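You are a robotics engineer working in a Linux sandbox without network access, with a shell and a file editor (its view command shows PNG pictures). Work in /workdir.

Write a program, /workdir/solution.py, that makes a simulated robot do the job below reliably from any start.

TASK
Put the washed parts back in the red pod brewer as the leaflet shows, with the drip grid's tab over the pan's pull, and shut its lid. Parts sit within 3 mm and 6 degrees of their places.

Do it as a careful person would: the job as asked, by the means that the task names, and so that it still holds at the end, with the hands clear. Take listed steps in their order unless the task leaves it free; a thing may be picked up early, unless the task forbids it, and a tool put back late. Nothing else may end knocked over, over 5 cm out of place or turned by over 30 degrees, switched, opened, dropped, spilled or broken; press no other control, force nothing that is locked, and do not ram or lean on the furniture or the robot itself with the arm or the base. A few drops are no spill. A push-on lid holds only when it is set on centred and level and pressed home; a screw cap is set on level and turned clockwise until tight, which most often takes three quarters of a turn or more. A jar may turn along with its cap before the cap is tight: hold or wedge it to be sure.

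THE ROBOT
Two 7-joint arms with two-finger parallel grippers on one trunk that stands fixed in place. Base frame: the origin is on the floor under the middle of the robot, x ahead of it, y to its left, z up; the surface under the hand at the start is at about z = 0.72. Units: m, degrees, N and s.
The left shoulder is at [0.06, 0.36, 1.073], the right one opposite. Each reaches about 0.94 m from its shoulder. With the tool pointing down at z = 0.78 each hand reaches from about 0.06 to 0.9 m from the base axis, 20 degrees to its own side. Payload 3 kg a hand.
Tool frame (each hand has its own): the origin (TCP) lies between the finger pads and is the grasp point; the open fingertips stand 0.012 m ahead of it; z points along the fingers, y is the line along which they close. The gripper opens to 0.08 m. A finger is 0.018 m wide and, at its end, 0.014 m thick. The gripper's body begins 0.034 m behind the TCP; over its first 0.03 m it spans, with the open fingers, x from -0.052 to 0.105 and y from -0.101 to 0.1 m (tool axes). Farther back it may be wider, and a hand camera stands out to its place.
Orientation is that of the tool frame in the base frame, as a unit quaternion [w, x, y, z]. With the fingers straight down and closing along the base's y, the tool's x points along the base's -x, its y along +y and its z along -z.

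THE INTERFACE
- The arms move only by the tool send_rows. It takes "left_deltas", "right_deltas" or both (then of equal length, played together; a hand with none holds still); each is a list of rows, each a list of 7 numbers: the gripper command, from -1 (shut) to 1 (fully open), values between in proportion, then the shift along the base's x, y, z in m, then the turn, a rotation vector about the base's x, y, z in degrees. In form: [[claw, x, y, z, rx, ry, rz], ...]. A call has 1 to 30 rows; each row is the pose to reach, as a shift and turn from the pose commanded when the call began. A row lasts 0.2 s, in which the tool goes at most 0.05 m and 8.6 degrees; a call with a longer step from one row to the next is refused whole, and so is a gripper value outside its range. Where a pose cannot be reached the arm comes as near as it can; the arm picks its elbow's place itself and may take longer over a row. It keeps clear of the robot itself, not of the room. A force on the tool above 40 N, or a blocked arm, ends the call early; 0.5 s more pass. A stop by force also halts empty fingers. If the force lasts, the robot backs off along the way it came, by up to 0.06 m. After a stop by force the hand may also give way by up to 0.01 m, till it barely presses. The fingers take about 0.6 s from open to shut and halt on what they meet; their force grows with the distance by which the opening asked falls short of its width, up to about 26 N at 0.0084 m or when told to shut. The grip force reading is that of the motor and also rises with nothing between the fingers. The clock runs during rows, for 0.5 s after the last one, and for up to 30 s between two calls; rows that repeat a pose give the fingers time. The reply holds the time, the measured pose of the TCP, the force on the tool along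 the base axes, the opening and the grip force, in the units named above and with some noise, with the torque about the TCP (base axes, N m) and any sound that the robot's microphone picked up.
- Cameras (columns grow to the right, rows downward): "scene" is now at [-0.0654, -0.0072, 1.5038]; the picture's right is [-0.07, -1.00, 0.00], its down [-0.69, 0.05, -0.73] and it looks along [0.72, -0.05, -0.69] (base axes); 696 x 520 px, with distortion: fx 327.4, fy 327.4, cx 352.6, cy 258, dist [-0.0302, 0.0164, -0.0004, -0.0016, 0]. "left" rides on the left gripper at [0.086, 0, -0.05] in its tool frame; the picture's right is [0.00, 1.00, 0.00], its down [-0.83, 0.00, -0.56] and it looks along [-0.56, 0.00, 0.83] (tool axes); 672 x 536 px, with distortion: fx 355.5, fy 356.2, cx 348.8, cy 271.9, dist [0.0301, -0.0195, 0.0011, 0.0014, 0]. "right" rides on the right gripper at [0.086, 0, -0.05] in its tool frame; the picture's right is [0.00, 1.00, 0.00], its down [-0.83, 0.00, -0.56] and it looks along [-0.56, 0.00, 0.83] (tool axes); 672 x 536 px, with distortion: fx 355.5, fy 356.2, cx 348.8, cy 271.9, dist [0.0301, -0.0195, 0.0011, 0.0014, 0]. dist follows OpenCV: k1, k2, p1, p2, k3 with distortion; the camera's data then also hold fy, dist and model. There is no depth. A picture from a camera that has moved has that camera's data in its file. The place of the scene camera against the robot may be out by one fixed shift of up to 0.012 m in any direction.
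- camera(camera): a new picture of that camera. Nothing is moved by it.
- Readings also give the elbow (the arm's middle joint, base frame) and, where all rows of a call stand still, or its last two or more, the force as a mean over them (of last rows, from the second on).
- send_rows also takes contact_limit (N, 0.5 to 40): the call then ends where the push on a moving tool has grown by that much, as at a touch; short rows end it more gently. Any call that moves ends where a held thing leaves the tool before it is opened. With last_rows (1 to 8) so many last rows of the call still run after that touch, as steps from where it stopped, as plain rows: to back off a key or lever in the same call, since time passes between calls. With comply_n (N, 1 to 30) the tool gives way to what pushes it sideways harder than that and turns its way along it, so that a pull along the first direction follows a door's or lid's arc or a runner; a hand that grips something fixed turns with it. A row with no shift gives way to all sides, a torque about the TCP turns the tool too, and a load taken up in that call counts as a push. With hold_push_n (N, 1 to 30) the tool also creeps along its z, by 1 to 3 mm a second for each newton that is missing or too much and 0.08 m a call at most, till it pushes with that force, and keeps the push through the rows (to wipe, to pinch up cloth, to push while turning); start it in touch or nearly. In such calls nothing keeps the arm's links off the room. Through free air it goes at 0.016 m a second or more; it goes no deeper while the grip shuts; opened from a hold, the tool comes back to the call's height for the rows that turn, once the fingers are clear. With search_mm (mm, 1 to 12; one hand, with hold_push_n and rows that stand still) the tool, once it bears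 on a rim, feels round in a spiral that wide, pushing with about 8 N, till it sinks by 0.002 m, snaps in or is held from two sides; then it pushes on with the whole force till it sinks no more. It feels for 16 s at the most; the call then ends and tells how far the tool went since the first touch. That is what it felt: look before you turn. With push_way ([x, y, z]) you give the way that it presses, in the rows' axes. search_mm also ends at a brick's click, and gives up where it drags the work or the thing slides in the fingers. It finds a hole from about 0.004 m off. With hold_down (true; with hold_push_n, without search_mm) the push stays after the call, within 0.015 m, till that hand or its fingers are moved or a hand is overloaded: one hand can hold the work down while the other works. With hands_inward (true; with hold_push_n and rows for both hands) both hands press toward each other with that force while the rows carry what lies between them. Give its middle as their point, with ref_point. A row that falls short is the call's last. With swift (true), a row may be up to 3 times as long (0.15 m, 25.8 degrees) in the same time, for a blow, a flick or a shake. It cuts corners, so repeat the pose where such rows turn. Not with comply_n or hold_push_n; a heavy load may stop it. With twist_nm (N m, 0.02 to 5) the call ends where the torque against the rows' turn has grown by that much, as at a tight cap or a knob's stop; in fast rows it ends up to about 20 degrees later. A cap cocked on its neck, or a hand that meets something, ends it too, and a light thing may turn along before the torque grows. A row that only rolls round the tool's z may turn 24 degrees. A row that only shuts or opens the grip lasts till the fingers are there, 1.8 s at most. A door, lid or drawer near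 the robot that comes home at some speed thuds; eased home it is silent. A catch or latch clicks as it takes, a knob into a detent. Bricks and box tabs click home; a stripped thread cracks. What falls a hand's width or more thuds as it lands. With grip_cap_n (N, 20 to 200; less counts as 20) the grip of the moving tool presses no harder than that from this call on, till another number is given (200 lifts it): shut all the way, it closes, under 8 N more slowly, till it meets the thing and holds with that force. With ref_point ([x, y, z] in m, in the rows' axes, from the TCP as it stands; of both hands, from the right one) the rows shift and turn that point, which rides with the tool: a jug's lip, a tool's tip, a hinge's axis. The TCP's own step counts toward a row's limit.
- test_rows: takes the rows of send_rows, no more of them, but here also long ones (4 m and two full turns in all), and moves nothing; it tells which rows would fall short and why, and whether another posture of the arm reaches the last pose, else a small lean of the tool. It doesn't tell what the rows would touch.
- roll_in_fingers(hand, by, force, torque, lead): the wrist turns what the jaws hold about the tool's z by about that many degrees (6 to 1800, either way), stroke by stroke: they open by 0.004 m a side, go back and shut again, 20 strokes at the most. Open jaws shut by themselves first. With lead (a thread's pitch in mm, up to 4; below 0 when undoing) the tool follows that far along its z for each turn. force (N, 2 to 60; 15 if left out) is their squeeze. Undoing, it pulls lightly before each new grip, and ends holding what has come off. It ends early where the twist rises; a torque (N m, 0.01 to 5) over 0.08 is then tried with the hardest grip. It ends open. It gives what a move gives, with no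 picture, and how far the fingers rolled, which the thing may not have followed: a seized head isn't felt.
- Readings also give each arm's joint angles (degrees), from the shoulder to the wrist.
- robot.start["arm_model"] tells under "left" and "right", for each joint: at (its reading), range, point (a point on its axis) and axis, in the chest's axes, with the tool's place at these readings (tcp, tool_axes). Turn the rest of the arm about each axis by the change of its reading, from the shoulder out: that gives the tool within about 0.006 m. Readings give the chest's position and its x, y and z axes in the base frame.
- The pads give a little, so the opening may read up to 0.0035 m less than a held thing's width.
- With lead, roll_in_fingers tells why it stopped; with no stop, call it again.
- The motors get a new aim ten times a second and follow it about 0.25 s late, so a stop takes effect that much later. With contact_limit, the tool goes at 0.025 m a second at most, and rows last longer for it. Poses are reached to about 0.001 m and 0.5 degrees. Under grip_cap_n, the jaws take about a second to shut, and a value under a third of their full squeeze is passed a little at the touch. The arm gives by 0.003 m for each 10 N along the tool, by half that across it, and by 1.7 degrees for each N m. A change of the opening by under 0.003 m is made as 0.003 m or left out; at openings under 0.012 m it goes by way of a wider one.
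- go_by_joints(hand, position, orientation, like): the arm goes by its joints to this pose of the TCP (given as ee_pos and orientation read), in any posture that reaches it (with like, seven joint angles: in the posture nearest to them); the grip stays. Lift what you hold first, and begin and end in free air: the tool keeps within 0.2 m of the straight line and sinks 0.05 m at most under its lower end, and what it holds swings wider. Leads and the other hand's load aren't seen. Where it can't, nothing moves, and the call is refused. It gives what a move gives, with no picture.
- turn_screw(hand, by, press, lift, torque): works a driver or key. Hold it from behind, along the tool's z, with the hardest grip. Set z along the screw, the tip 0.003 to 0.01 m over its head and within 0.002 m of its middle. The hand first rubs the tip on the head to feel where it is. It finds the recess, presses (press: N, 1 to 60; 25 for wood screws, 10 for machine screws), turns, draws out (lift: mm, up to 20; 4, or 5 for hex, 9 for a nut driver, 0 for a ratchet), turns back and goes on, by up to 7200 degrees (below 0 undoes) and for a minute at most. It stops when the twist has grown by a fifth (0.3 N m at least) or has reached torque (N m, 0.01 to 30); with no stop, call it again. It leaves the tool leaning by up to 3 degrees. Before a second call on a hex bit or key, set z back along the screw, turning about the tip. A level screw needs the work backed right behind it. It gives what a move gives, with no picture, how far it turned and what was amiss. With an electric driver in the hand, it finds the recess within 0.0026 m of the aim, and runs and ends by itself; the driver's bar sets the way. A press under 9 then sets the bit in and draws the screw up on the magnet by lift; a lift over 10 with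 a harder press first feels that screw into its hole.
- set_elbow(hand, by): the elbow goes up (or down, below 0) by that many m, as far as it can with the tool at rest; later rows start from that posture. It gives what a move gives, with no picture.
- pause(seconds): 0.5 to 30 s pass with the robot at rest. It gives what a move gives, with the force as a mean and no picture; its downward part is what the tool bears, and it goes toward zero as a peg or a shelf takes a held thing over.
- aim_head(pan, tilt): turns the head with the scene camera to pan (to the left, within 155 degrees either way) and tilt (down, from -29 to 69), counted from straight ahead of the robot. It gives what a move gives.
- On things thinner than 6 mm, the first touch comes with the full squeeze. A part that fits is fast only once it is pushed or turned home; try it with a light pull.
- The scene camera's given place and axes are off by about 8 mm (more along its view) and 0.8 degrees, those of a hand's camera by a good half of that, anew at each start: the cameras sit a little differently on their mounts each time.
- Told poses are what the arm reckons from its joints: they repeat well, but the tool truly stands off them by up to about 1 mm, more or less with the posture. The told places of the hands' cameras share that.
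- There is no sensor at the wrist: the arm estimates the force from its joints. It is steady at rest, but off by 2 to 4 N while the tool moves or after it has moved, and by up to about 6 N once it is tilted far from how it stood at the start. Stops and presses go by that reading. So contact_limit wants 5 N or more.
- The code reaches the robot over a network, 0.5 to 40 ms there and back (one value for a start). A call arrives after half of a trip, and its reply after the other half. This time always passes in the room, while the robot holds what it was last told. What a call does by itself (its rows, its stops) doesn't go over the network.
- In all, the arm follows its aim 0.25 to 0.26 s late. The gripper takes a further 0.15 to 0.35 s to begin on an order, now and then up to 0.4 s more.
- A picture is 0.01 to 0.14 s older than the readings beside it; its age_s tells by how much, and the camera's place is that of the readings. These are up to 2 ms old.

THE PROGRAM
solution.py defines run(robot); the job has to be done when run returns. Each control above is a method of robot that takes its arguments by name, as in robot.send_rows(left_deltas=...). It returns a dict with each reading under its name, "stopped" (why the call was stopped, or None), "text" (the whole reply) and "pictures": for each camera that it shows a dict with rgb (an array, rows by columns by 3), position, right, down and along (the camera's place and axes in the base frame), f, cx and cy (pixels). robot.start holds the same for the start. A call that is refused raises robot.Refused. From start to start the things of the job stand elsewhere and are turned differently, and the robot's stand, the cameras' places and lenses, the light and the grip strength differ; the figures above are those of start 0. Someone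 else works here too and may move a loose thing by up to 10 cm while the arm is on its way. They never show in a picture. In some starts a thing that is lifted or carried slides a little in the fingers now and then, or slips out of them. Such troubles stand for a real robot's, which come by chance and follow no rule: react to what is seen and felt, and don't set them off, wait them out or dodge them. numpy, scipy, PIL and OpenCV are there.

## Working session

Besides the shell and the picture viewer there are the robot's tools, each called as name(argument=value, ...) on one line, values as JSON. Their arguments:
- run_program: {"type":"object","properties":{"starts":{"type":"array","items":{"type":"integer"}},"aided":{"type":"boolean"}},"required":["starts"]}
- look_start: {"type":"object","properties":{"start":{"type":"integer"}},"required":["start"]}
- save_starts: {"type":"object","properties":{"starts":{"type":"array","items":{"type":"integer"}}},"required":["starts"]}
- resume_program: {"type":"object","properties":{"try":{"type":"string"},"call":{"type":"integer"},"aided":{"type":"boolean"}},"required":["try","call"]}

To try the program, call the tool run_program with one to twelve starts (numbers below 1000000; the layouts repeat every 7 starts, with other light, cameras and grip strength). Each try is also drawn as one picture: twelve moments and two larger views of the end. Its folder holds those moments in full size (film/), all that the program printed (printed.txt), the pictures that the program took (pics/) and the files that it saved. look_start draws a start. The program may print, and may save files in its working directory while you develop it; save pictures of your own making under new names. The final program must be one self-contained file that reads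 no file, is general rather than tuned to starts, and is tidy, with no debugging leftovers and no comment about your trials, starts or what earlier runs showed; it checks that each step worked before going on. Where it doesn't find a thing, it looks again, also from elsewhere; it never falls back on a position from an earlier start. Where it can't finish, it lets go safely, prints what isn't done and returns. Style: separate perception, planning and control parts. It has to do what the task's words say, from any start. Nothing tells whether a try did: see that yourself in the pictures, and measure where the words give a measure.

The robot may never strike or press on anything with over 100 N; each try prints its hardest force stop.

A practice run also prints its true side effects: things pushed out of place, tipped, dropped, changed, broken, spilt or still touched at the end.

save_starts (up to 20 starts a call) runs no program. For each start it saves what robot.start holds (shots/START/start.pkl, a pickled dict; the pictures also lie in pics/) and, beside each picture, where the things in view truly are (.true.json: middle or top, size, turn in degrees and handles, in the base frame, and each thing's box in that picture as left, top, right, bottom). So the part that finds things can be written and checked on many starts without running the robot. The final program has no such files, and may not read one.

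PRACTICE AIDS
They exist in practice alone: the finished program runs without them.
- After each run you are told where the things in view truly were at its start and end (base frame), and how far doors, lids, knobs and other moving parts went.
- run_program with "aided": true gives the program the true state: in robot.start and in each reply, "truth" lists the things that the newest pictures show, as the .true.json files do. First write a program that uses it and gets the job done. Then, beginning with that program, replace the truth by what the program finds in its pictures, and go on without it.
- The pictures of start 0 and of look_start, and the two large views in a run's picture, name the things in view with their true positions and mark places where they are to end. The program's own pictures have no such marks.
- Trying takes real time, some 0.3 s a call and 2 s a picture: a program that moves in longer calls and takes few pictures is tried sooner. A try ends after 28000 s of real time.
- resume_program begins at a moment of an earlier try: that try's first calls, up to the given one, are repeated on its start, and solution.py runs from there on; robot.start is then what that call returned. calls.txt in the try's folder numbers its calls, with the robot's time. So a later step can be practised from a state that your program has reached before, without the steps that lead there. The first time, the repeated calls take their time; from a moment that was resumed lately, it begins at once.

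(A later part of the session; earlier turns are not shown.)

```bash
cd /workdir; cat src/a_geometry.py src/b_shapes.py src/c_parts.py
```

```text
"""Reassembles the red pod brewer: pan, grid, tank, filter, cover, pod holder, then the lid.

Perception fits solid models of the parts to the edges in the hand cameras' pictures, planning
picks grips and collision-free ways, and control moves the arms under force limits. Every part is
measured in the fingers before it goes in, and measured again in its place after it is let go.
Units are metres, degrees and newtons; a pose is a 4 x 4 matrix.
"""
import copy
import itertools
from functools import partial

import cv2
import numpy as np
from scipy.spatial.transform import Rotation


class Trouble(Exception):
    """Something did not go as planned, and the scene may have changed."""


class Moved(Trouble):
    """A loose part is not where it was taken to be."""


class Hopeless(Exception):
    """The job cannot be finished."""


# ======================================================================================
# Geometry
# ======================================================================================

UP = np.array([0.0, 0.0, 1.0])


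def pose(position=(0, 0, 0), rotation=None):
    result = np.eye(4)
    result[:3, 3] = position
    if rotation is not None:
        result[:3, :3] = rotation
    return result


def shift(x=0.0, y=0.0, z=0.0):
    return pose((x, y, z))


def turn(axis, degrees):
    return pose(rotation=Rotation.from_euler(axis, degrees, degrees=True).as_matrix())


def flat(x, y, z, yaw):
    return shift(x, y, z) @ turn("z", yaw)


def inverse(frame):
    back = frame[:3, :3].T
    return pose(-back @ frame[:3, 3], back)


def apply(frame, points):
    return np.asarray(points) @ frame[:3, :3].T + frame[:3, 3]


def from_twist(vector):
    """The pose for a shift and a rotation vector (radians)."""
    return pose(vector[:3], Rotation.from_rotvec(vector[3:]).as_matrix())


def to_twist(frame):
    return np.r_[frame[:3, 3], Rotation.from_matrix(frame[:3, :3]).as_rotvec()]


def yaw_of(frame):
    return float(np.degrees(np.arctan2(frame[1, 0], frame[0, 0])))


def tilt_of(frame):
    return float(np.degrees(np.arccos(np.clip(frame[2, 2], -1, 1))))


def is_fallen(frame):
    return tilt_of(frame) > 45


def gap_between(a, b):
    """Distance and angle between two poses."""
    twist = to_twist(inverse(a) @ b)
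    return float(np.linalg.norm(twist[:3])), float(np.degrees(np.linalg.norm(twist[3:])))


def wrap(angle, period=360.0):
    return (angle + period / 2) % period - period / 2


def unit(vectors):
    return vectors / np.maximum(np.linalg.norm(vectors, axis=-1, keepdims=True), 1e-12)


def dot(a, b):
    return np.einsum("...i,...i->...", a, b)


def spread(metres, degrees):
    """Standard deviations of a twist, each given as one number or one for each axis."""
    return np.r_[np.broadcast_to(metres, 3), np.radians(np.broadcast_to(degrees, 3))]


# ======================================================================================
# Perception: models of the things
# ======================================================================================

COLOURS = {
    "table": (0.76, 0.76, 0.73), "black": (0.16, 0.16, 0.16), "red": (0.50, 0.13, 0.12),
    "blue": (0.14, 0.24, 0.56), "steel": (0.55, 0.56, 0.55), "cream": (0.72, 0.71, 0.65),
    "shade": (0.35, 0.35, 0.33), "glass": (0.30, 0.47, 0.54), "robot": (np.nan,) * 3,
}
GLASS_SHEEN = 0.22


class Shape:
    """Boxes and upright cylinders, with sample points along the edges that can be seen.

    An outline sample lies on the axis of a rounded edge between two faces and counts where the
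    edge is a silhouette. A mark is a border between two colours on a surface.
    """

    def __init__(self, spacing=0.004):
        self.spacing = spacing
        self.solids = []
        self._parts = []

    def _add(self, point, tangent, first, second, radius=0.0, side=0.0, mark=None):
        colours = [COLOURS[name] for name in mark] if mark else [0, 0]
        columns = [np.broadcast_to(v, point.shape) for v in (point, tangent, first, second, *colours)]
        self._parts.append(np.column_stack(columns + [np.full((len(point), 2), (radius, side))]))

    def _along(self, start, end):
        start, end = np.asarray(start, float), np.asarray(end, float)
        count = max(1, round(np.linalg.norm(end - start) / self.spacing))
        steps = (np.arange(count) + 0.5) / count
        return start + steps[:, None] * (end - start), unit(end - start)

    def _around(self, radius):
        count = round(2 * np.pi * radius / self.spacing)
        angles = 2 * np.pi * np.arange(count) / count
        radial = np.column_stack([np.cos(angles), np.sin(angles), 0 * angles])
        return radial, np.cross(UP, radial)

    def box_edges(self, x, y, z, bevel, top_bevel=None):
        corners, axes = np.sort([x, y, z]).T, np.eye(3)
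        for axis, i, j in itertools.product(range(3), (0, 1), (0, 1)):
            a, b = (axis + 1) % 3, (axis + 2) % 3
            first, second = (2 * i - 1) * axes[a], (2 * j - 1) * axes[b]
            radius = top_bevel if top_bevel is not None and (first + second)[2] > 0 else bevel
            ends = corners + [[bevel], [-bevel]] * axes[axis]
            ends[:, a], ends[:, b] = corners[i, a], corners[j, b]
            self._add(*self._along(*(ends - radius * (first + second))), first, second, radius)
        return self

    def box(self, x, y, z, colour, bevel=0.0, outline=True):
        self.solids.append((False, *np.sort([x, y, z]).T, colour))
        return self.box_edges(x, y, z, bevel) if outline else self

    def walls(self, x, y, z, thickness, colour, outline=True):
        for sign, wall_x, wall_y in zip((1, -1), x, y):
            self.box((wall_x, wall_x + sign * thickness), y, z, colour, outline=outline)
            self.box(x, (wall_y, wall_y + sign * thickness), z, colour, outline=outline)
        return self

    def cylinder(self, radius, z, colour, bevel=0.0):
        self.solids.append((True, np.array([-radius, -radius, z[0]]), np.array([radius, radius, z[1]]), colour))
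        radial, tangent = self._around(radius)
        for sign, height in zip((-1, 1), z):
            centre = (radius - bevel) * radial + (height - sign * bevel) * UP
            self._add(centre, tangent, radial, sign * UP, bevel)
            self._add(*self._along((z[0] + bevel) * UP, (z[1] - bevel) * UP), 0, 0, radius, sign)
        return self

    def line_mark(self, start, end, across, before, beyond, facing=UP):
        """On a face, the colour changes from `before` to `beyond` in the direction `across`."""
        self._add(*self._along(start, end), across, facing, mark=(before, beyond))
        return self

    def ring_mark(self, centre, radius, inside, outside):
        radial, tangent = self._around(radius)
        self._add(centre + radius * radial, tangent, radial, UP, mark=(inside, outside))
        return self

    def band_mark(self, radius, height, below, above):
        radial, tangent = self._around(radius)
        self._add(height * UP + radius * radial, tangent, UP, radial, mark=(below, above))
        return self

    def done(self):
        table = np.vstack(self._parts) if self._parts else np.zeros((0, 20))
        self.point, self.tangent, self.first, self.second, self.inner, self.outer = np.split(table[:, :18], 6, axis=1)
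        self.radius, self.side = table[:, 18], table[:, 19]
        self.is_mark = self.inner.any(axis=1)
        self.is_round, self.low, self.high = (np.array([s[i] for s in self.solids]) for i in range(3))
        self.colours = np.array([COLOURS[s[3]] for s in self.solids])
        self.is_glass = self.solids[0][3] == "glass"
        self.bounds = np.array([self.low.min(axis=0), self.high.max(axis=0)])
        inside = np.abs(self.point[:, 2] - self.bounds[:, 2].mean()) + self.radius < np.ptp(self.bounds[:, 2]) / 2
        hull = ~self.is_mark & ((self.side == 0) | ((self.side > 0) & inside))
        self.balls = self.point[hull], self.radius[hull]
        return self

    def hit(self, eye, rays):
        """Distance along each ray to the first solid that it meets, and that solid's colour."""
        with np.errstate(divide="ignore", invalid="ignore"):
            ends = (np.stack([self.low, self.high]) - eye)[:, None] / rays[None, :, None]
        near, far = ends.min(axis=0).max(axis=2), ends.max(axis=0).min(axis=2)
        if self.is_round.any():
            a, b = dot(rays[:, :2], rays[:, :2])[:, None] + 1e-12, (rays[:, :2] @ eye[:2])[:, None]
            root = b * b - a * (eye[:2] @ eye[:2] - self.high[:, 0] ** 2)
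            half = np.sqrt(np.maximum(root, 0))
            near = np.where(self.is_round, np.maximum(near, (-b - half) / a), near)
            far = np.where(self.is_round, np.minimum(far, (-b + half) / a), far)
        near = np.where((near < far) & (near > 0), near, np.inf)
        return near.min(axis=1), self.colours[near.argmin(axis=1)]

    def distance(self, points):
        """Distance from each point to the nearest solid."""
        beyond = np.abs(points[:, None] - (self.low + self.high) / 2) - (self.high - self.low) / 2
        beyond = np.maximum(beyond, 0)
        across = np.hypot(beyond[..., 0], beyond[..., 1])
        radial = np.maximum(np.hypot(points[:, 0], points[:, 1])[:, None] - self.high[:, 0], 0)
        return np.hypot(np.where(self.is_round, radial, across), beyond[..., 2]).min(axis=1)


def both(half):
    return -half, half


class Body:
    """A shape at a pose in the base frame."""

    def __init__(self, shape, frame):
        self.shape, self.frame = shape, frame

    def distance(self, points):
        return self.shape.distance(apply(inverse(self.frame), points))

    def lowest(self):
        points, radius = self.shape.balls
        return float(np.min(apply(self.frame, points)[:, 2] - radius, initial=np.inf))


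# Each thing's frame has its origin under its middle, x toward the brewer's back, y to its left.

def brewer_shape():
    shape = Shape(0.005)
    shape.box(both(0.1047), both(0.0557), (0, 0.012), "black", 0.0035)                # base
    shape.box((0.0011, 0.1017), both(0.0497), (0.003, 0.1997), "red", 0.0075)         # column
    shape.box((-0.0768, 0.006), both(0.0449), (0.1482, 0.1997), "red")                # head
    shape.box((-0.0729, 0.002), both(0.0403), (0.141, 0.1482), "black")
    shape.ring_mark((-0.0351, 0, 0.1997), 0.0258, "black", "red")                     # well
    for sign in (1, -1):
        shape.box((-0.0926, 0.001), (sign * 0.049, sign * 0.0534), (0.012, 0.0217), "black", 0.001)    # rail
        shape.box((0.0094, 0.0244), (sign * 0.0334, sign * 0.0408), (0.1997, 0.2258), "red", 0.002)    # hinge
    shape.box((-0.0187, 0.0988), (-0.1277, -0.05), (0, 0.012), "black", 0.0035)       # tank seat
    return shape.walls((-0.0152, 0.0952), (-0.1242, -0.0633), (0.012, 0.0252), 0.0022, "black").done()


def lid_shape():
    """In the hinge's frame, shut."""
    shape = Shape().box((-0.0943, -0.0148), both(0.0451), (-0.001, 0.0052), "black", 0.0025)
    shape.box((-0.0943, -0.091), both(0.0451), (-0.0193, 0.002), "black", 0.001)
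    for sign in (1, -1):
        shape.box((-0.0943, -0.0148), (sign * 0.042, sign * 0.0451), (-0.0193, 0.002), "black", 0.001)
    shape.box((-0.016, -0.0036), both(0.032), (-0.001, 0.0052), "black", outline=False)
    return shape.box((-0.1162, -0.0943), both(0.0218), (-0.0021, 0.0045), "steel", 0.002).done()


def pan_shape():
    shape = Shape().walls(both(0.0546), both(0.0472), (0, 0.0254), 0.0023, "black")
    shape.box(both(0.0546), both(0.0472), (0, 0.002), "black", outline=False)
    return shape.box((-0.0796, -0.0526), both(0.0154), (0.0079, 0.0236), "black", 0.003).done()


def grid_shape():
    shape = Shape().box(both(0.0514), both(0.0437), (0, 0.0028), "steel")
    shape.box((-0.0505, -0.0455), both(0.016), (0.0028, 0.0195), "steel", 0.001)
    for y, (sign, x) in itertools.product(np.linspace(-0.035, 0.035, 8), ((-1, -0.040), (1, 0.045))):
        side = y + sign * 0.0017
        shape.line_mark((-0.040, side, 0.0028), (0.045, side, 0.0028), (0, sign, 0), "shade", "steel")
        shape.line_mark((x, y - 0.0017, 0.0028), (x, y + 0.0017, 0.0028), (sign, 0, 0), "shade", "steel")
    return shape.done()


def tank_shape():
    x, y, z = both(0.0519), both(0.0268), (0, 0.1602)
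    shape = Shape().box_edges(x, y, z, 0.004, 0.0015).walls(x, y, z, 0.003, "glass", outline=False)
    return shape.box(x, y, (0, 0.004), "glass", outline=False).done()


def filter_shape():
    shape = Shape(0.002).cylinder(0.0161, (0, 0.0113), "cream", 0.0018).cylinder(0.0161, (0.0113, 0.0285), "black")
    shape.cylinder(0.0161, (0.0285, 0.0405), "cream", 0.002).cylinder(0.0115, (0.0365, 0.0462), "cream", 0.0005)
    return shape.cylinder(0.0049, (0.0462, 0.1253), "blue").cylinder(0.010, (0.1253, 0.1461), "blue", 0.0022).done()


def cover_shape():
    shape = Shape().box(both(0.0527), both(0.0278), (0.008, 0.0118), "black", 0.0015)
    shape.box(both(0.048), both(0.022), (0, 0.010), "black", 0.002)
    return shape.box(both(0.0237), both(0.0055), (0.009, 0.027), "black", 0.002).done()


def holder_shape():
    shape = Shape(0.002).cylinder(0.0254, (0.008, 0.0641), "cream", 0.0006)
    shape.cylinder(0.0225, (0.004, 0.012), "black", 0.001).cylinder(0.0195, (0, 0.008), "black", 0.001)
    return shape.band_mark(0.0254, 0.008, "black", "cream").ring_mark((0, 0, 0.0641), 0.0213, "shade", "cream").done()


def tones(colours, table=COLOURS["table"]):
    """How much brighter and how much bluer than the table colours are, as logarithms."""
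    relative = np.log(colours + 0.06) - np.log(np.float32(table) + 0.06)
    return relative @ np.float32((0.3, 0.5, 0.2)), relative[..., 2] - relative[..., 0]


# Shades in which one kind of thing stands out; a step of 1 is a clear edge.

def by_darkness(bright, blue):
    return np.clip(bright, -1.4, 0) / 0.5


def by_blackness(bright, blue):
    return np.clip(bright - 2 * np.minimum(blue + 0.2, 0), -1.3, -0.3) / 0.5


def by_greyness(bright, blue):
    return np.clip(bright, -1.0, 0.4) / 0.14


def by_tint(bright, blue):
    return np.clip(blue, 0.02, 0.25) / 0.07


def by_blueness(bright, blue):
    return np.clip(blue, 0.2, 1.0) / 0.4 + np.clip(bright, -1.0, -0.3) / -0.6


class Kind:
    """A kind of thing. It looks the same after a turn of `period` degrees (0: after any turn).

    `falls` are the ways in which it may tip over; `rests` are its poses on a level, upright first.
    """

    def __init__(self, name, shape, period, shade, falls=()):
        self.name, self.shape, self.period, self.shade = name, shape, period, shade
        self.middle = shape.bounds.mean(axis=0)
        tipped = [turn(*fall) @ shift(*-self.middle) for fall in falls]
        self.rests = [np.eye(4)] + [shift(z=-Body(shape, frame).lowest()) @ frame for frame in tipped]

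    def period_at(self, frame):
        """The turn about the vertical after which it looks the same in this pose."""
        return self.period if abs(frame[2, 2]) > 0.9 else 360


BREWER = Kind("brewer", brewer_shape(), 360, by_darkness)
LID = Kind("lid", lid_shape(), 360, by_blackness)
PAN = Kind("drip pan", pan_shape(), 360, by_blackness)
GRID = Kind("drip grid", grid_shape(), 360, by_greyness)
TANK = Kind("water tank", tank_shape(), 180, by_tint, [("x", 90), ("y", 90)])
FILTER = Kind("water filter", filter_shape(), 0, by_blueness, [("y", 93.3)])
COVER = Kind("tank cover", cover_shape(), 180, by_blackness)
HOLDER = Kind("pod holder", holder_shape(), 0, by_greyness, [("y", 90), ("y", 36), ("y", 180)])

HINGE = shift(0.017, 0, 0.219)
LID_OPEN = 105.0
HANDLE, HANDLE_WIDTH = (-0.112, 0, 0.001), 0.044
TABLE_HEIGHT = 0.72
TABLE_AREA = ((0.52, 1.0), (-0.6, 0.52))
BREWER_AREA = ((0.58, 0.86), (-0.2, 0.16))
```

```bash
cd /workdir; cat src/d_vision.py src/e_locate.py
```

```text
# ======================================================================================
# Perception: pictures and edges
# ======================================================================================

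MOUNT = pose((0.086, 0, -0.05), np.array([[0, 1, 0], [-0.8264, 0, -0.5631], [-0.5631, 0, 0.8264]]).T)
PAD_EDGES = (((0.0015, -0.00547), (0.0085, -0.00562), (0, 0, -1)), ((0.0002, -0.005), (0.0001, -0.001), (0, -1, 0)))


def finger_shape(gap):
    """What the fingers hide from their own camera, and the top and inner edges of their pads."""
    shape = Shape(0.001)
    for sign in (1, -1):
        inner = gap / 2 - 0.002
        shape.box(both(0.012), (sign * inner, sign * (inner + 0.020)), (-0.015, 0.014), "robot", outline=False)
        shape.box(both(0.014), (sign * inner, sign * (inner + 0.034)), (-0.040, -0.004), "robot", outline=False)
        for start, end, across in PAD_EDGES:
            ends = [(-0.009, sign * (gap / 2 + y), z) for y, z in (start, end)]
            shape.line_mark(*ends, np.multiply(across, (1, sign, 1)), "black", "table", (1, 0, 0))
    return shape.done()


class Calibration:
    """A hand camera's pose relative to its told pose, and the pixels by which bright bleeds into dark."""

    def __init__(self):
        self.error, self.bleed = np.eye(4), 0.3


class View:
    """A picture from a hand camera."""

    def __init__(self, picture, gap, calibration):
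        self.rgb = picture["rgb"].astype(np.float32) / 255
        axes = np.column_stack([picture["right"], picture["down"], picture["along"]])
        self.told = pose(picture["position"], Rotation.from_matrix(axes).as_matrix())
        self.tool = self.told @ inverse(MOUNT)
        self.calibration = calibration
        self.focal = np.array([picture["f"], picture.get("fy", picture["f"])])
        self.centre = np.array([picture["cx"], picture["cy"]])
        self.lens = np.asarray(picture.get("dist", np.zeros(5)), float)
        self.fingers = Body(finger_shape(gap), self.tool)

    @property
    def camera(self):
        return self.told @ self.calibration.error

    def pixels(self, local):
        """Projects points that are given in the camera's frame."""
        k1, k2, p1, p2, k3 = self.lens
        depth = np.maximum(local[..., 2], 1e-3)
        x, y = np.clip(local[..., 0] / depth, -1.3, 1.3), np.clip(local[..., 1] / depth, -1.3, 1.3)
        r2 = x * x + y * y
        gain = 1 + r2 * (k1 + r2 * (k2 + r2 * k3)) + 2 * (p1 * y + p2 * x)
        return np.stack([x * gain + p2 * r2, y * gain + p1 * r2], axis=-1) * self.focal + self.centre

    def project(self, points):
        return self.pixels(apply(inverse(self.camera), points))

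    def shows(self, pixels, margin=6):
        return ((pixels >= margin) & (pixels < np.array(self.rgb.shape[1::-1]) - margin)).all(axis=-1)

    def sample(self, pixels):
        grid = pixels.astype(np.float32)
        return cv2.remap(self.rgb, grid[..., 0], grid[..., 1], cv2.INTER_LINEAR, borderMode=cv2.BORDER_REPLICATE)

    def table_colour(self):
        points = [(x, y, TABLE_HEIGHT) for x in np.arange(*TABLE_AREA[0], 0.01) for y in np.arange(*TABLE_AREA[1], 0.01)]
        pixels = self.project(np.array(points))
        pixels = pixels[self.shows(pixels)]
        colours = self.sample(pixels[None])[0] if len(pixels) > 20 else self.rgb[::16, ::16].reshape(-1, 3)
        low, high = np.percentile(colours.min(axis=1), (55, 90))
        return np.median(colours[(colours.min(axis=1) >= low) & (colours.min(axis=1) <= high)], axis=0)


def trace(eye, targets, bodies):
    """Depth and colour of what is seen toward each target, and the depth of glass on the way."""
    rays = unit(targets - eye)
    depth, glass = np.full((2, len(rays)), np.inf)
    colour = np.tile(COLOURS["table"], (len(rays), 1))
    for body in bodies:
        reach, tone = body.shape.hit(apply(inverse(body.frame), eye), rays @ body.frame[:3, :3])
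        if body.shape.is_glass:
            glass = np.minimum(glass, reach)
        else:
            colour[reach < depth] = tone[reach < depth]
            depth = np.minimum(depth, reach)
    colour[glass < depth] = colour[glass < depth] * COLOURS["glass"] + GLASS_SHEEN
    return depth, colour, glass


class Edges:
    """The edge samples of a body that a view should show, with the colour step across each."""

    def __init__(self, view, body, others=(), stride=1):
        shape, camera = body.shape, view.camera
        eye = apply(inverse(body.frame), camera[:3, 3])
        index = np.arange(0, len(shape.point), stride)
        point, tangent, first, second = (a[index] for a in (shape.point, shape.tangent, shape.first, shape.second))
        radius, side, is_mark = shape.radius[index, None], shape.side[index], shape.is_mark[index]
        sight = eye - point
        sight_across = sight - dot(sight, tangent)[:, None] * tangent
        lateral = unit(np.cross(tangent, sight_across))
        lateral *= np.where(side != 0, side, np.sign(dot(lateral, first + second * ~is_mark[:, None])))[:, None]
        sine = np.minimum(radius / np.linalg.norm(sight_across, axis=1, keepdims=True), 1)
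        normal = sine * unit(sight_across) + np.sqrt(1 - sine ** 2) * lateral
        on_outline = (dot(normal, first) >= 0) & (dot(normal, second) >= 0)
        keep = np.where(is_mark, dot(unit(sight), second) > 0.2, on_outline)
        surface = point + radius * normal
        keep &= view.shows(view.project(apply(body.frame, surface)))
        corner = np.where(side[:, None] != 0, surface, point + radius * (first + second))
        index, surface, corner, lateral, tangent, is_mark = (
            a[keep] for a in (index, surface, corner, lateral, tangent, is_mark))

        distance = np.linalg.norm(corner - eye, axis=1)
        probes = np.vstack([corner - 0.0004 * lateral, corner + 0.0004 * lateral, corner + 0.0018 * lateral])
        depth, colour, glass = trace(camera[:3, 3], apply(body.frame, probes), [body, view.fingers, *others])
        colour = colour.reshape(3, -1, 3)
        cover = (depth if shape.is_glass else np.minimum(depth, glass)).reshape(3, -1)
        inner, outer = np.where(is_mark[:, None], [shape.inner[index], shape.outer[index]], colour[:2])
        if is_fallen(body.frame) and body.lowest() < TABLE_HEIGHT + 0.005:       # it lies in its own shadow
            outer[(outer == COLOURS["table"]).all(axis=1)] *= 0.75
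        keep = (cover[:2] > distance - 0.004 - shape.radius[index] / 4).all(axis=0) & ~np.isnan(colour).any(axis=(0, 2))
        keep |= body is view.fingers
        keep &= is_mark | (np.abs(colour[2] - colour[1]).max(axis=1) < 0.1)
        keep &= np.linalg.norm(outer - inner, axis=1) > 0.15

        self.view = view
        self.inner, self.outer, self.cue = inner[keep], outer[keep], (outer - inner)[keep]
        self.polarity = np.sign(self.cue.sum(axis=1)) * ~is_mark[keep]
        self.points = apply(body.frame, surface[keep])
        self.pixel = view.project(self.points)
        self.along = unit(view.project(self.points + 1e-3 * tangent[keep] @ body.frame[:3, :3].T) - self.pixel)
        outward = view.project(self.points + 1e-3 * lateral[keep] @ body.frame[:3, :3].T) - self.pixel
        self.normal = self.along[:, ::-1] * (1, -1)
        self.normal *= np.sign(dot(self.normal, outward))[:, None]

    def __len__(self):
        return len(self.points)

    def search(self, reach):
        """Finds each edge in the picture, within `reach` pixels of where it is expected."""
        self.offset, self.found = np.zeros(len(self)), np.zeros(len(self), bool)
        if not len(self):
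            return self
        steps = np.arange(-reach - 3, reach + 3.01, 0.5)
        line = self.pixel[:, None] + steps[:, None] * self.normal[:, None]
        colours = sum(self.view.sample(line + s * self.along[:, None]) for s in (-2, -1, 0, 1, 2)) / 5
        signal = dot(colours, (self.cue / dot(self.cue, self.cue)[:, None])[:, None])
        kernel = np.arange(-5, 6) * np.exp(-np.arange(-5, 6) ** 2 / 8)
        slope = cv2.filter2D(signal, -1, kernel[None] / kernel[6:].sum())[:, 5:-5]
        steps = steps[6:-6]
        left, middle, right = slope[:, :-2], slope[:, 1:-1], slope[:, 2:]
        merit = np.where((middle >= left) & (middle > right), np.minimum(middle, 0.6), 0)
        pick = np.arange(len(self)), (merit * np.exp(-(steps / reach) ** 2)).argmax(axis=1)
        bend = np.minimum(left[pick] - 2 * middle[pick] + right[pick], -1e-9)
        self.found = merit[pick] > 0.15
        self.offset = steps[pick[1]] + 0.25 * (left[pick] - right[pick]) / bend
        self.offset += self.view.calibration.bleed * self.polarity
        return self

    def gradient(self):
        """How far each sample moves across its edge, in pixels for each metre of a base-frame shift."""
        camera = self.view.camera
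        local = apply(inverse(camera), self.points)
        across = self.normal * self.view.focal / local[:, 2:]
        return np.column_stack([across, -dot(across, local[:, :2]) / local[:, 2]]) @ camera[:3, :3].T


# ======================================================================================
# Perception: finding and fitting poses
# ======================================================================================

# How far a guessed pose may be out, along and about each axis.
ON_TABLE = spread((0.02, 0.02, 0.0005), (0.1, 0.1, 20))
IN_PLACE = spread((0.0006, 0.0006, 0.0001), (0.05, 0.05, 0.5))
IN_FINGERS = spread((0.005, 0.0004, 0.005), (0.5, 10, 0.7))
AS_GRIPPED = spread((0.001, 0.0003, 0.0005), (0.15, 0.8, 0.4))
ANYHOW = spread(0.004, 3)
STEADY = spread(0.0007, 0.12)
NUDGED = spread((0.003, 0.003, 0.0007), (0.12, 0.12, 0.7))
SHIFTED = spread((0.02, 0.02, 0.0005), (0.05, 0.05, 5))
HINGED = spread(0.0002, (0.03, 5, 0.03))


class Unknown:
    """A body whose pose is to be fitted, and how far it may shift along and turn about an anchor's axes."""

    def __init__(self, body, sigma, anchor=None):
        self.body, self.sigma = body, sigma
        self.anchor = body.frame.copy() if anchor is None else anchor
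        self.mounted = inverse(self.anchor) @ body.frame
        self.twist = np.zeros(6)

    def advance(self, step):
        self.twist += step
        self.body.frame = self.anchor @ from_twist(self.twist) @ self.mounted


def twist_columns(edges, gradient, frame):
    return np.hstack([gradient @ frame[:3, :3], np.cross(edges.points - frame[:3, 3], gradient) @ frame[:3, :3]])


def fit(views, unknowns, scenery, reaches=(5, 3, 2.5), calibration=None, with_pads=False):
    """Moves the unknown bodies, and corrects `calibration` if given, till model and picture edges meet."""
    bodies = [u.body for u in unknowns] + list(scenery)
    for reach in reaches:
        sigma, value = [u.sigma for u in unknowns], [u.twist for u in unknowns]
        if calibration is not None:
            sigma += [spread(0.005, 0.5), [0.15]]
            value += [to_twist(calibration.error), [calibration.bleed - 0.3]]
        weight, value = np.concatenate(sigma) ** -2.0, np.concatenate(value)
        rows, offsets = [], []
        for view, (k, unknown) in itertools.product(views, enumerate(unknowns)):
            edges = Edges(view, unknown.body, [b for b in bodies if b is not unknown.body]).search(reach)
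            gradient, row = edges.gradient(), np.zeros((len(edges), len(value)))
            row[:, 6 * k:6 * k + 6] = twist_columns(edges, gradient, unknown.anchor @ shift(*unknown.twist[:3]))
            if calibration is not None:
                row[:, -7:-1], row[:, -1] = -twist_columns(edges, gradient, view.camera), -edges.polarity
            rows.append(row[edges.found])
            offsets.append(edges.offset[edges.found])
        for view in views if with_pads else ():
            edges = Edges(view, view.fingers).search(reach)
            row = np.pad(-twist_columns(edges, edges.gradient(), view.camera), ((0, 0), (len(value) - 7, 1)))
            rows.append(row[edges.found])
            offsets.append(edges.offset[edges.found])
        rows, offsets, step = np.vstack(rows), np.concatenate(offsets), np.zeros(len(value))
        for scale in np.geomspace(reach / 2, max(reach / 8, 0.4), 6):
            weighted = rows.T / (1 + ((offsets - rows @ step) / scale) ** 2)
            step = np.linalg.solve(weighted @ rows + np.diag(weight), weighted @ offsets - weight * value)
        for k, unknown in enumerate(unknowns):
            unknown.advance(step[6 * k:6 * k + 6])
        if calibration is not None:
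            calibration.error = calibration.error @ from_twist(step[-7:-1])
            calibration.bleed += step[-1]


def agreement(views, body, scenery):
    """How many of the body's edge samples the pictures bear out, and how many they should."""
    searched = [Edges(view, body, scenery).search(2.5) for view in views]
    return sum(np.sum(e.found & (np.abs(e.offset) < 1.0)) for e in searched), sum(len(e) for e in searched)


def support(views, body, scenery):
    agreeing, expected = agreement(views, body, scenery)
    return float(agreeing / max(expected, 0.08 * len(body.shape.point)))


def is_certain(quality, frame):
    """Whether a thing with this support counts as found; the edges of a fallen one are fainter."""
    return frame is not None and quality > (0.55 if is_fallen(frame) else 0.7)


def is_missing(view, body, scenery, samples):
    """Whether the view should show at least so many samples of the body, and does not."""
    agreeing, expected = agreement([view], body, scenery)
    return expected > samples and agreeing < 0.22 * expected


class Matcher:
    """Scores many poses of a thing at once, by edges of the right slant within `slack` pixels."""

    BINS = 16

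    def __init__(self, view, kind, slack):
        self.view, self.kind = view, kind
        image = cv2.GaussianBlur(kind.shade(*tones(cv2.GaussianBlur(view.rgb, (0, 0), 0.7), view.table_colour())), (0, 0), 0.8)
        dx, dy = (cv2.Sobel(image, cv2.CV_32F, *order) / 2.5 for order in ((1, 0), (0, 1)))
        strength = np.clip(np.hypot(dx, dy) * 1.5 - 0.5, 0, 1)
        slant = np.arctan2(dy, dx)
        disc = cv2.getStructuringElement(cv2.MORPH_ELLIPSE, (2 * slack + 1, 2 * slack + 1))
        layers = []
        for angle in 2 * np.pi * np.arange(self.BINS) / self.BINS:
            layer = strength * (np.cos(slant - angle) > 0.92)
            layers.append(cv2.GaussianBlur(cv2.dilate(layer.astype(np.float32), disc), (0, 0), slack / 2))
        self.layers = np.pad(np.array(layers), ((0, 0), (1, 1), (1, 1)))

    def best(self, frame, shifts, scenery=(), stride=1):
        """The score and pose of the best among the given base-frame shifts of `frame`."""
        edges = Edges(self.view, Body(self.kind.shape, frame), scenery, stride)
        rise = self.kind.shade(*tones(edges.outer)) - self.kind.shade(*tones(edges.inner))
        used = np.abs(rise) > 0.7
        normal = edges.normal[used] * np.sign(rise[used, None])
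        bins = np.round(np.arctan2(normal[:, 1], normal[:, 0]) * self.BINS / (2 * np.pi)).astype(int) % self.BINS
        camera = self.view.camera
        local = apply(inverse(camera), edges.points[used]) + (shifts @ camera[:3, :3])[:, None]
        pixel = np.clip(self.view.pixels(local.astype(np.float32)) + 1.5, 0, np.array(self.layers.shape[:0:-1]) - 1)
        scores = self.layers[bins, pixel[..., 1].astype(int), pixel[..., 0].astype(int)].sum(axis=1)
        scores /= max(used.sum(), 0.06 * len(self.kind.shape.point) / stride) + 3
        return float(scores.max()), pose(shifts[scores.argmax()]) @ frame


def lattice(extent, step, first=(1, 0, 0), second=(0, 1, 0)):
    ticks = np.arange(-extent, extent + 1e-9, step)
    return (ticks[:, None, None] * np.array(first) + ticks[:, None] * np.array(second)).reshape(-1, 3)


def around(frame):
    """The area into which a thing may have been shifted."""
    return [(middle - 0.12, middle + 0.12) for middle in frame[:2, 3]]


def leading(scored, count, apart):
    """The best poses that lie at least `apart` or 25 degrees from each other."""
    chosen = []
    for _, frame in sorted(scored, key=lambda entry: -entry[0]):
        if all(d > apart or a > 25 for d, a in (gap_between(frame, other) for other in chosen)):
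            chosen.append(frame)
        if len(chosen) == count:
            break
    return chosen


def fitted(views, kind, frame, sigma, scenery, anchor=None, reaches=(6, 4, 3, 2.5)):
    """The support and pose of one thing, fitted from a guess."""
    body = Body(kind.shape, frame)
    fit(views, [Unknown(body, sigma, anchor)], scenery, reaches)
    return support(views, body, scenery), body.frame


def best_of(results):
    return max(results, key=lambda result: result[0], default=(0.0, None))


def overlaps(kind, frame, scenery):
    points = apply(frame, kind.middle + 0.8 * (kind.shape.point[::4] - kind.middle))
    return any(np.mean(b.distance(points) == 0) > 0.03 for b in scenery)


def refine_on_table(view, kind, guesses, scenery, extent=0.012):
    """The support and pose of the best fit near any of the guesses."""
    matcher, results = Matcher(view, kind, 2), []
    for guess in guesses:
        anchor = pose(apply(guess, kind.middle))
        turns = np.arange(-9, 10, 3) if kind.period_at(guess) else [0]
        scored = [matcher.best(anchor @ turn("z", a) @ inverse(anchor) @ guess, lattice(extent, 0.002), scenery)
                  for a in turns]
        results += [fitted([view], kind, frame, ON_TABLE, scenery, anchor) for frame in leading(scored, 2, 0.005)]
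    return best_of((quality * min(1.0, share_in_sight(view, Body(kind.shape, frame), scenery) / 0.6), frame)
                   for quality, frame in results if not overlaps(kind, frame, scenery))


def find_on_table(view, kind, height, scenery, area, rest=np.eye(4)):
    """Searches the part of the table in `area` (x and y limits) for a thing in one of its rests."""
    matcher, cell, period = Matcher(view, kind, 4), 0.08, kind.period_at(rest)
    stride = len(kind.shape.point) // 350 + 1
    yaws = np.arange(-period / 2, period / 2, 12) if period else [0]
    scored = []
    for x, y in itertools.product(*(np.arange(low + cell / 2, high + cell / 2, cell) for low, high in area)):
        if view.shows(view.project(np.array([x, y, height])), -20):
            scored += [matcher.best(flat(x, y, height, yaw) @ rest, lattice(cell / 2, 0.008), (), stride) for yaw in yaws]
    scored = [entry for entry in sorted(scored, key=lambda entry: -entry[0])[:80]
              if not overlaps(kind, entry[1], scenery)]
    return refine_on_table(view, kind, leading(scored, 5, 0.02), scenery)


def find_in_fingers(view, kind, tool, hold, scenery):
    """The support and pose of a part that has slid or turned between the pads; a turn counts against it."""
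    matcher = Matcher(view, kind, 2)
    shifts = lattice(0.012, 0.001, tool[:3, 0], tool[:3, 2])
    scored = [matcher.best(tool @ turn("y", a) @ hold, shifts, scenery) for a in np.arange(-30, 30.1, 1.5)]
    guesses = [(frame, IN_FINGERS) for frame in (tool @ hold, *leading(scored, 3, 0.003))]
    guesses += [(tool @ shift(z=slide) @ hold, AS_GRIPPED) for slide in np.arange(0.002, 0.017, 0.002)]
    results = [fitted([view], kind, frame, sigma, scenery, tool) for frame, sigma in guesses]
    return best_of((quality - min(gap_between(tool @ hold, frame)[1] / 100, 0.1), frame) for quality, frame in results)


def share_in_sight(view, body, scenery):
    """Roughly how much of a body is within the picture and not hidden."""
    points = apply(body.frame, body.shape.point[::6])
    eye = view.camera[:3, 3]
    depth, _, glass = trace(eye, points, [view.fingers, *(b for b in scenery if b is not body)])
    free = np.minimum(depth, glass) > np.linalg.norm(points - eye, axis=1)
    return float(np.mean(free & view.shows(view.project(points))))


class Load:
    """A part in the fingers: its pose in the tool frame as gripped and as last measured, and where it lay."""

    def __init__(self, kind, grip, hold, origin):
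        self.kind, self.grip, self.gripped, self.hold, self.origin = kind, grip, hold, hold, origin

    def measure(self, view, tool, scenery):
        kept = support([view], Body(self.kind.shape, tool @ self.hold), scenery)
        quality, frame = fitted([view], self.kind, tool @ self.gripped, AS_GRIPPED, scenery, tool)
        if max(kept, quality) < 0.8:
            better, slid = find_in_fingers(view, self.kind, tool, self.gripped, scenery)
            if better > max(kept + 0.15, quality + 0.15, 0.65):
                quality, frame, self.gripped = better, slid, inverse(tool) @ slid
        if quality > max(kept, 0.65):
            self.hold = inverse(tool) @ frame


class Scene:
    """What is known of the table and the things on it."""

    def __init__(self):
        self.table = TABLE_HEIGHT
        self.brewer = None          # its pose
        self.lid = LID_OPEN         # its angle
        self.loose = {}             # the poses of parts that lie about
        self.seated = {}            # the poses of parts in the brewer, in the brewer's frame

    def frame(self, kind):
        if kind is BREWER:
            return self.brewer
        if kind is LID:
            return self.brewer @ HINGE @ turn("y", self.lid)
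        return self.brewer @ self.seated[kind] if kind in self.seated else self.loose[kind]

    def bodies(self, *without):
        kinds = [BREWER, LID, *self.seated, *self.loose] if self.brewer is not None else []
        return [Body(kind.shape, self.frame(kind)) for kind in kinds if kind not in without]

    def place(self, step):
        return self.frame(step.parent) @ step.place

    def after(self, step):
        """The scene as it will be once a step is done."""
        later = copy.copy(self)
        later.loose = {kind: frame for kind, frame in self.loose.items() if kind is not step.kind}
        later.seated = {**self.seated, step.kind: inverse(self.brewer) @ self.place(step)}
        return later

    def moving(self, kind, frame):
        """The scene as it will be with a loose part at `frame`."""
        later = copy.copy(self)
        later.loose = {**self.loose, kind: frame}
        return later

    def guess_brewer(self, view):
        """Finds the brewer roughly, with a camera that is not yet calibrated."""
        quality, frame = find_on_table(view, BREWER, self.table, [], BREWER_AREA)
        if quality > 0.25:
            self.brewer = frame
        return quality > 0.25

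    def calibrate(self, views, calibration):
        """Fits the brewer and a camera's errors to several views, with the pads in them; returns whether they agree."""
        brewer, scenery = Body(BREWER.shape, self.brewer), self.bodies(BREWER)
        unknown = Unknown(brewer, spread((0.02, 0.02, 0.003), (0.1, 0.1, 5)))
        fit(views, [unknown], scenery, (18, 12, 8), calibration)
        fit(views, [unknown], scenery, (24, 18, 12, 8, 5, 3, 2.5), calibration, with_pads=True)
        agreed = (support(views, brewer, scenery) > 0.5
                  and all(fitted([view], BREWER, brewer.frame, STEADY, scenery)[0] > 0.65 for view in views))
        if agreed:
            self.brewer, height = brewer.frame, brewer.frame[2, 3]
            self.table = TABLE_HEIGHT if abs(height - TABLE_HEIGHT) < 0.003 else height
        return agreed

    def brewer_in(self, view, others=()):
        """The brewer's pose as this view has it, with its arm's own small errors."""
        scenery = [*self.bodies(BREWER), *others]
        quality, frame = fitted([view], BREWER, self.brewer, STEADY, scenery, None, (4, 2.5))
        if quality < 0.5:
            wider = fitted([view], BREWER, self.brewer, NUDGED, scenery, None, (14, 9, 6, 4, 2.5))
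            quality, frame = wider if wider[0] > quality + 0.15 else (quality, frame)
        if quality < 0.5 and is_missing(view, Body(BREWER.shape, frame), scenery, 150):
            raise Trouble("the brewer is no longer where it was")
        return frame if quality > 0.5 else self.brewer

    def tie_brewer_to(self, view, others=()):
        self.brewer = self.brewer_in(view, others)

    def tie_to_brewer(self, view, others=()):
        view.told = self.brewer @ inverse(self.brewer_in(view, others)) @ view.told

    def track_brewer(self, view, others=()):
        """Measures the brewer afresh, also if it has been shifted; returns whether it was found."""
        before = self.brewer
        for reaches in ((5, 3, 2.5), (24, 16, 10, 6, 3, 2.5), None):
            guess = before
            if reaches is None:
                guess = find_on_table(view, BREWER, self.table, others, around(before))[1]
            self.brewer = before if guess is None else guess
            for reach in reaches or (5, 3, 2.5):
                scenery = [*self.bodies(BREWER, LID), *others]
                quality, self.brewer = fitted([view], BREWER, self.brewer, SHIFTED, scenery, None, [reach])
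            if quality > 0.6:
                return True
        self.brewer = before
        return False

    def read_lid(self, view):
        """Measures the lid's angle; returns whether the lid was found."""
        hinge, scenery = self.brewer @ HINGE, self.bodies(LID)
        quality, frame = best_of(fitted([view], LID, hinge @ turn("y", angle), HINGED, scenery, None, (8, 4, 2.5))
                                 for angle in np.linspace(0, LID_OPEN, 22))
        if quality > 0.5:
            self.lid = np.degrees(to_twist(inverse(hinge) @ frame)[4])
        return quality > 0.5

    def spot(self, view, kind, area, to_beat=0.0):
        """Looks for a loose part within `area`; returns whether it is there."""
        quality, frame = to_beat - 0.1, None
        for rest in kind.rests:
            if quality < 0.85:
                found = find_on_table(view, kind, self.table, self.bodies(kind), area, rest)
                quality, frame = found if found[0] > quality + 0.1 else (quality, frame)
        if is_certain(quality, frame):
            self.loose[kind] = frame
        return is_certain(quality, frame)

    def spot_in_place(self, view, step):
        """Looks whether a part is in its place, or only wants a push; returns whether it is."""
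        if step.parent not in (BREWER, *self.seated):
            return False
        quality, frame = best_of(fitted([view], step.kind, shift(z=height) @ self.place(step), ANYHOW, self.bodies())
                                 for height in np.arange(0, step.snug + 0.001, 0.004))
        if quality > 0.6 and step.is_home(self, frame, step.snug + 0.0025):
            self.seated[step.kind] = inverse(self.brewer) @ self.place(step)
        return step.kind in self.seated

    def follow(self, view, kind):
        """Measures a loose part afresh, also if it has been moved; returns whether it was found."""
        quality, frame = refine_on_table(view, kind, [self.loose[kind]], self.bodies(kind))
        unmoved = frame is not None and gap_between(frame, self.loose[kind])[0] < 0.002
        near = is_certain(quality + 0.15 * unmoved, frame)
        if near:
            self.loose[kind] = frame
        if near and (unmoved or quality > 0.85):
            return True
        return self.spot(view, kind, around(self.loose[kind]), quality) or near

    def review(self, view, *without):
        """Follows those loose parts that the view should show and does not."""
        for kind in [k for k in self.loose if k not in without]:
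            if is_missing(view, Body(kind.shape, self.loose[kind]), self.bodies(kind), 50):
                self.follow(view, kind)
```

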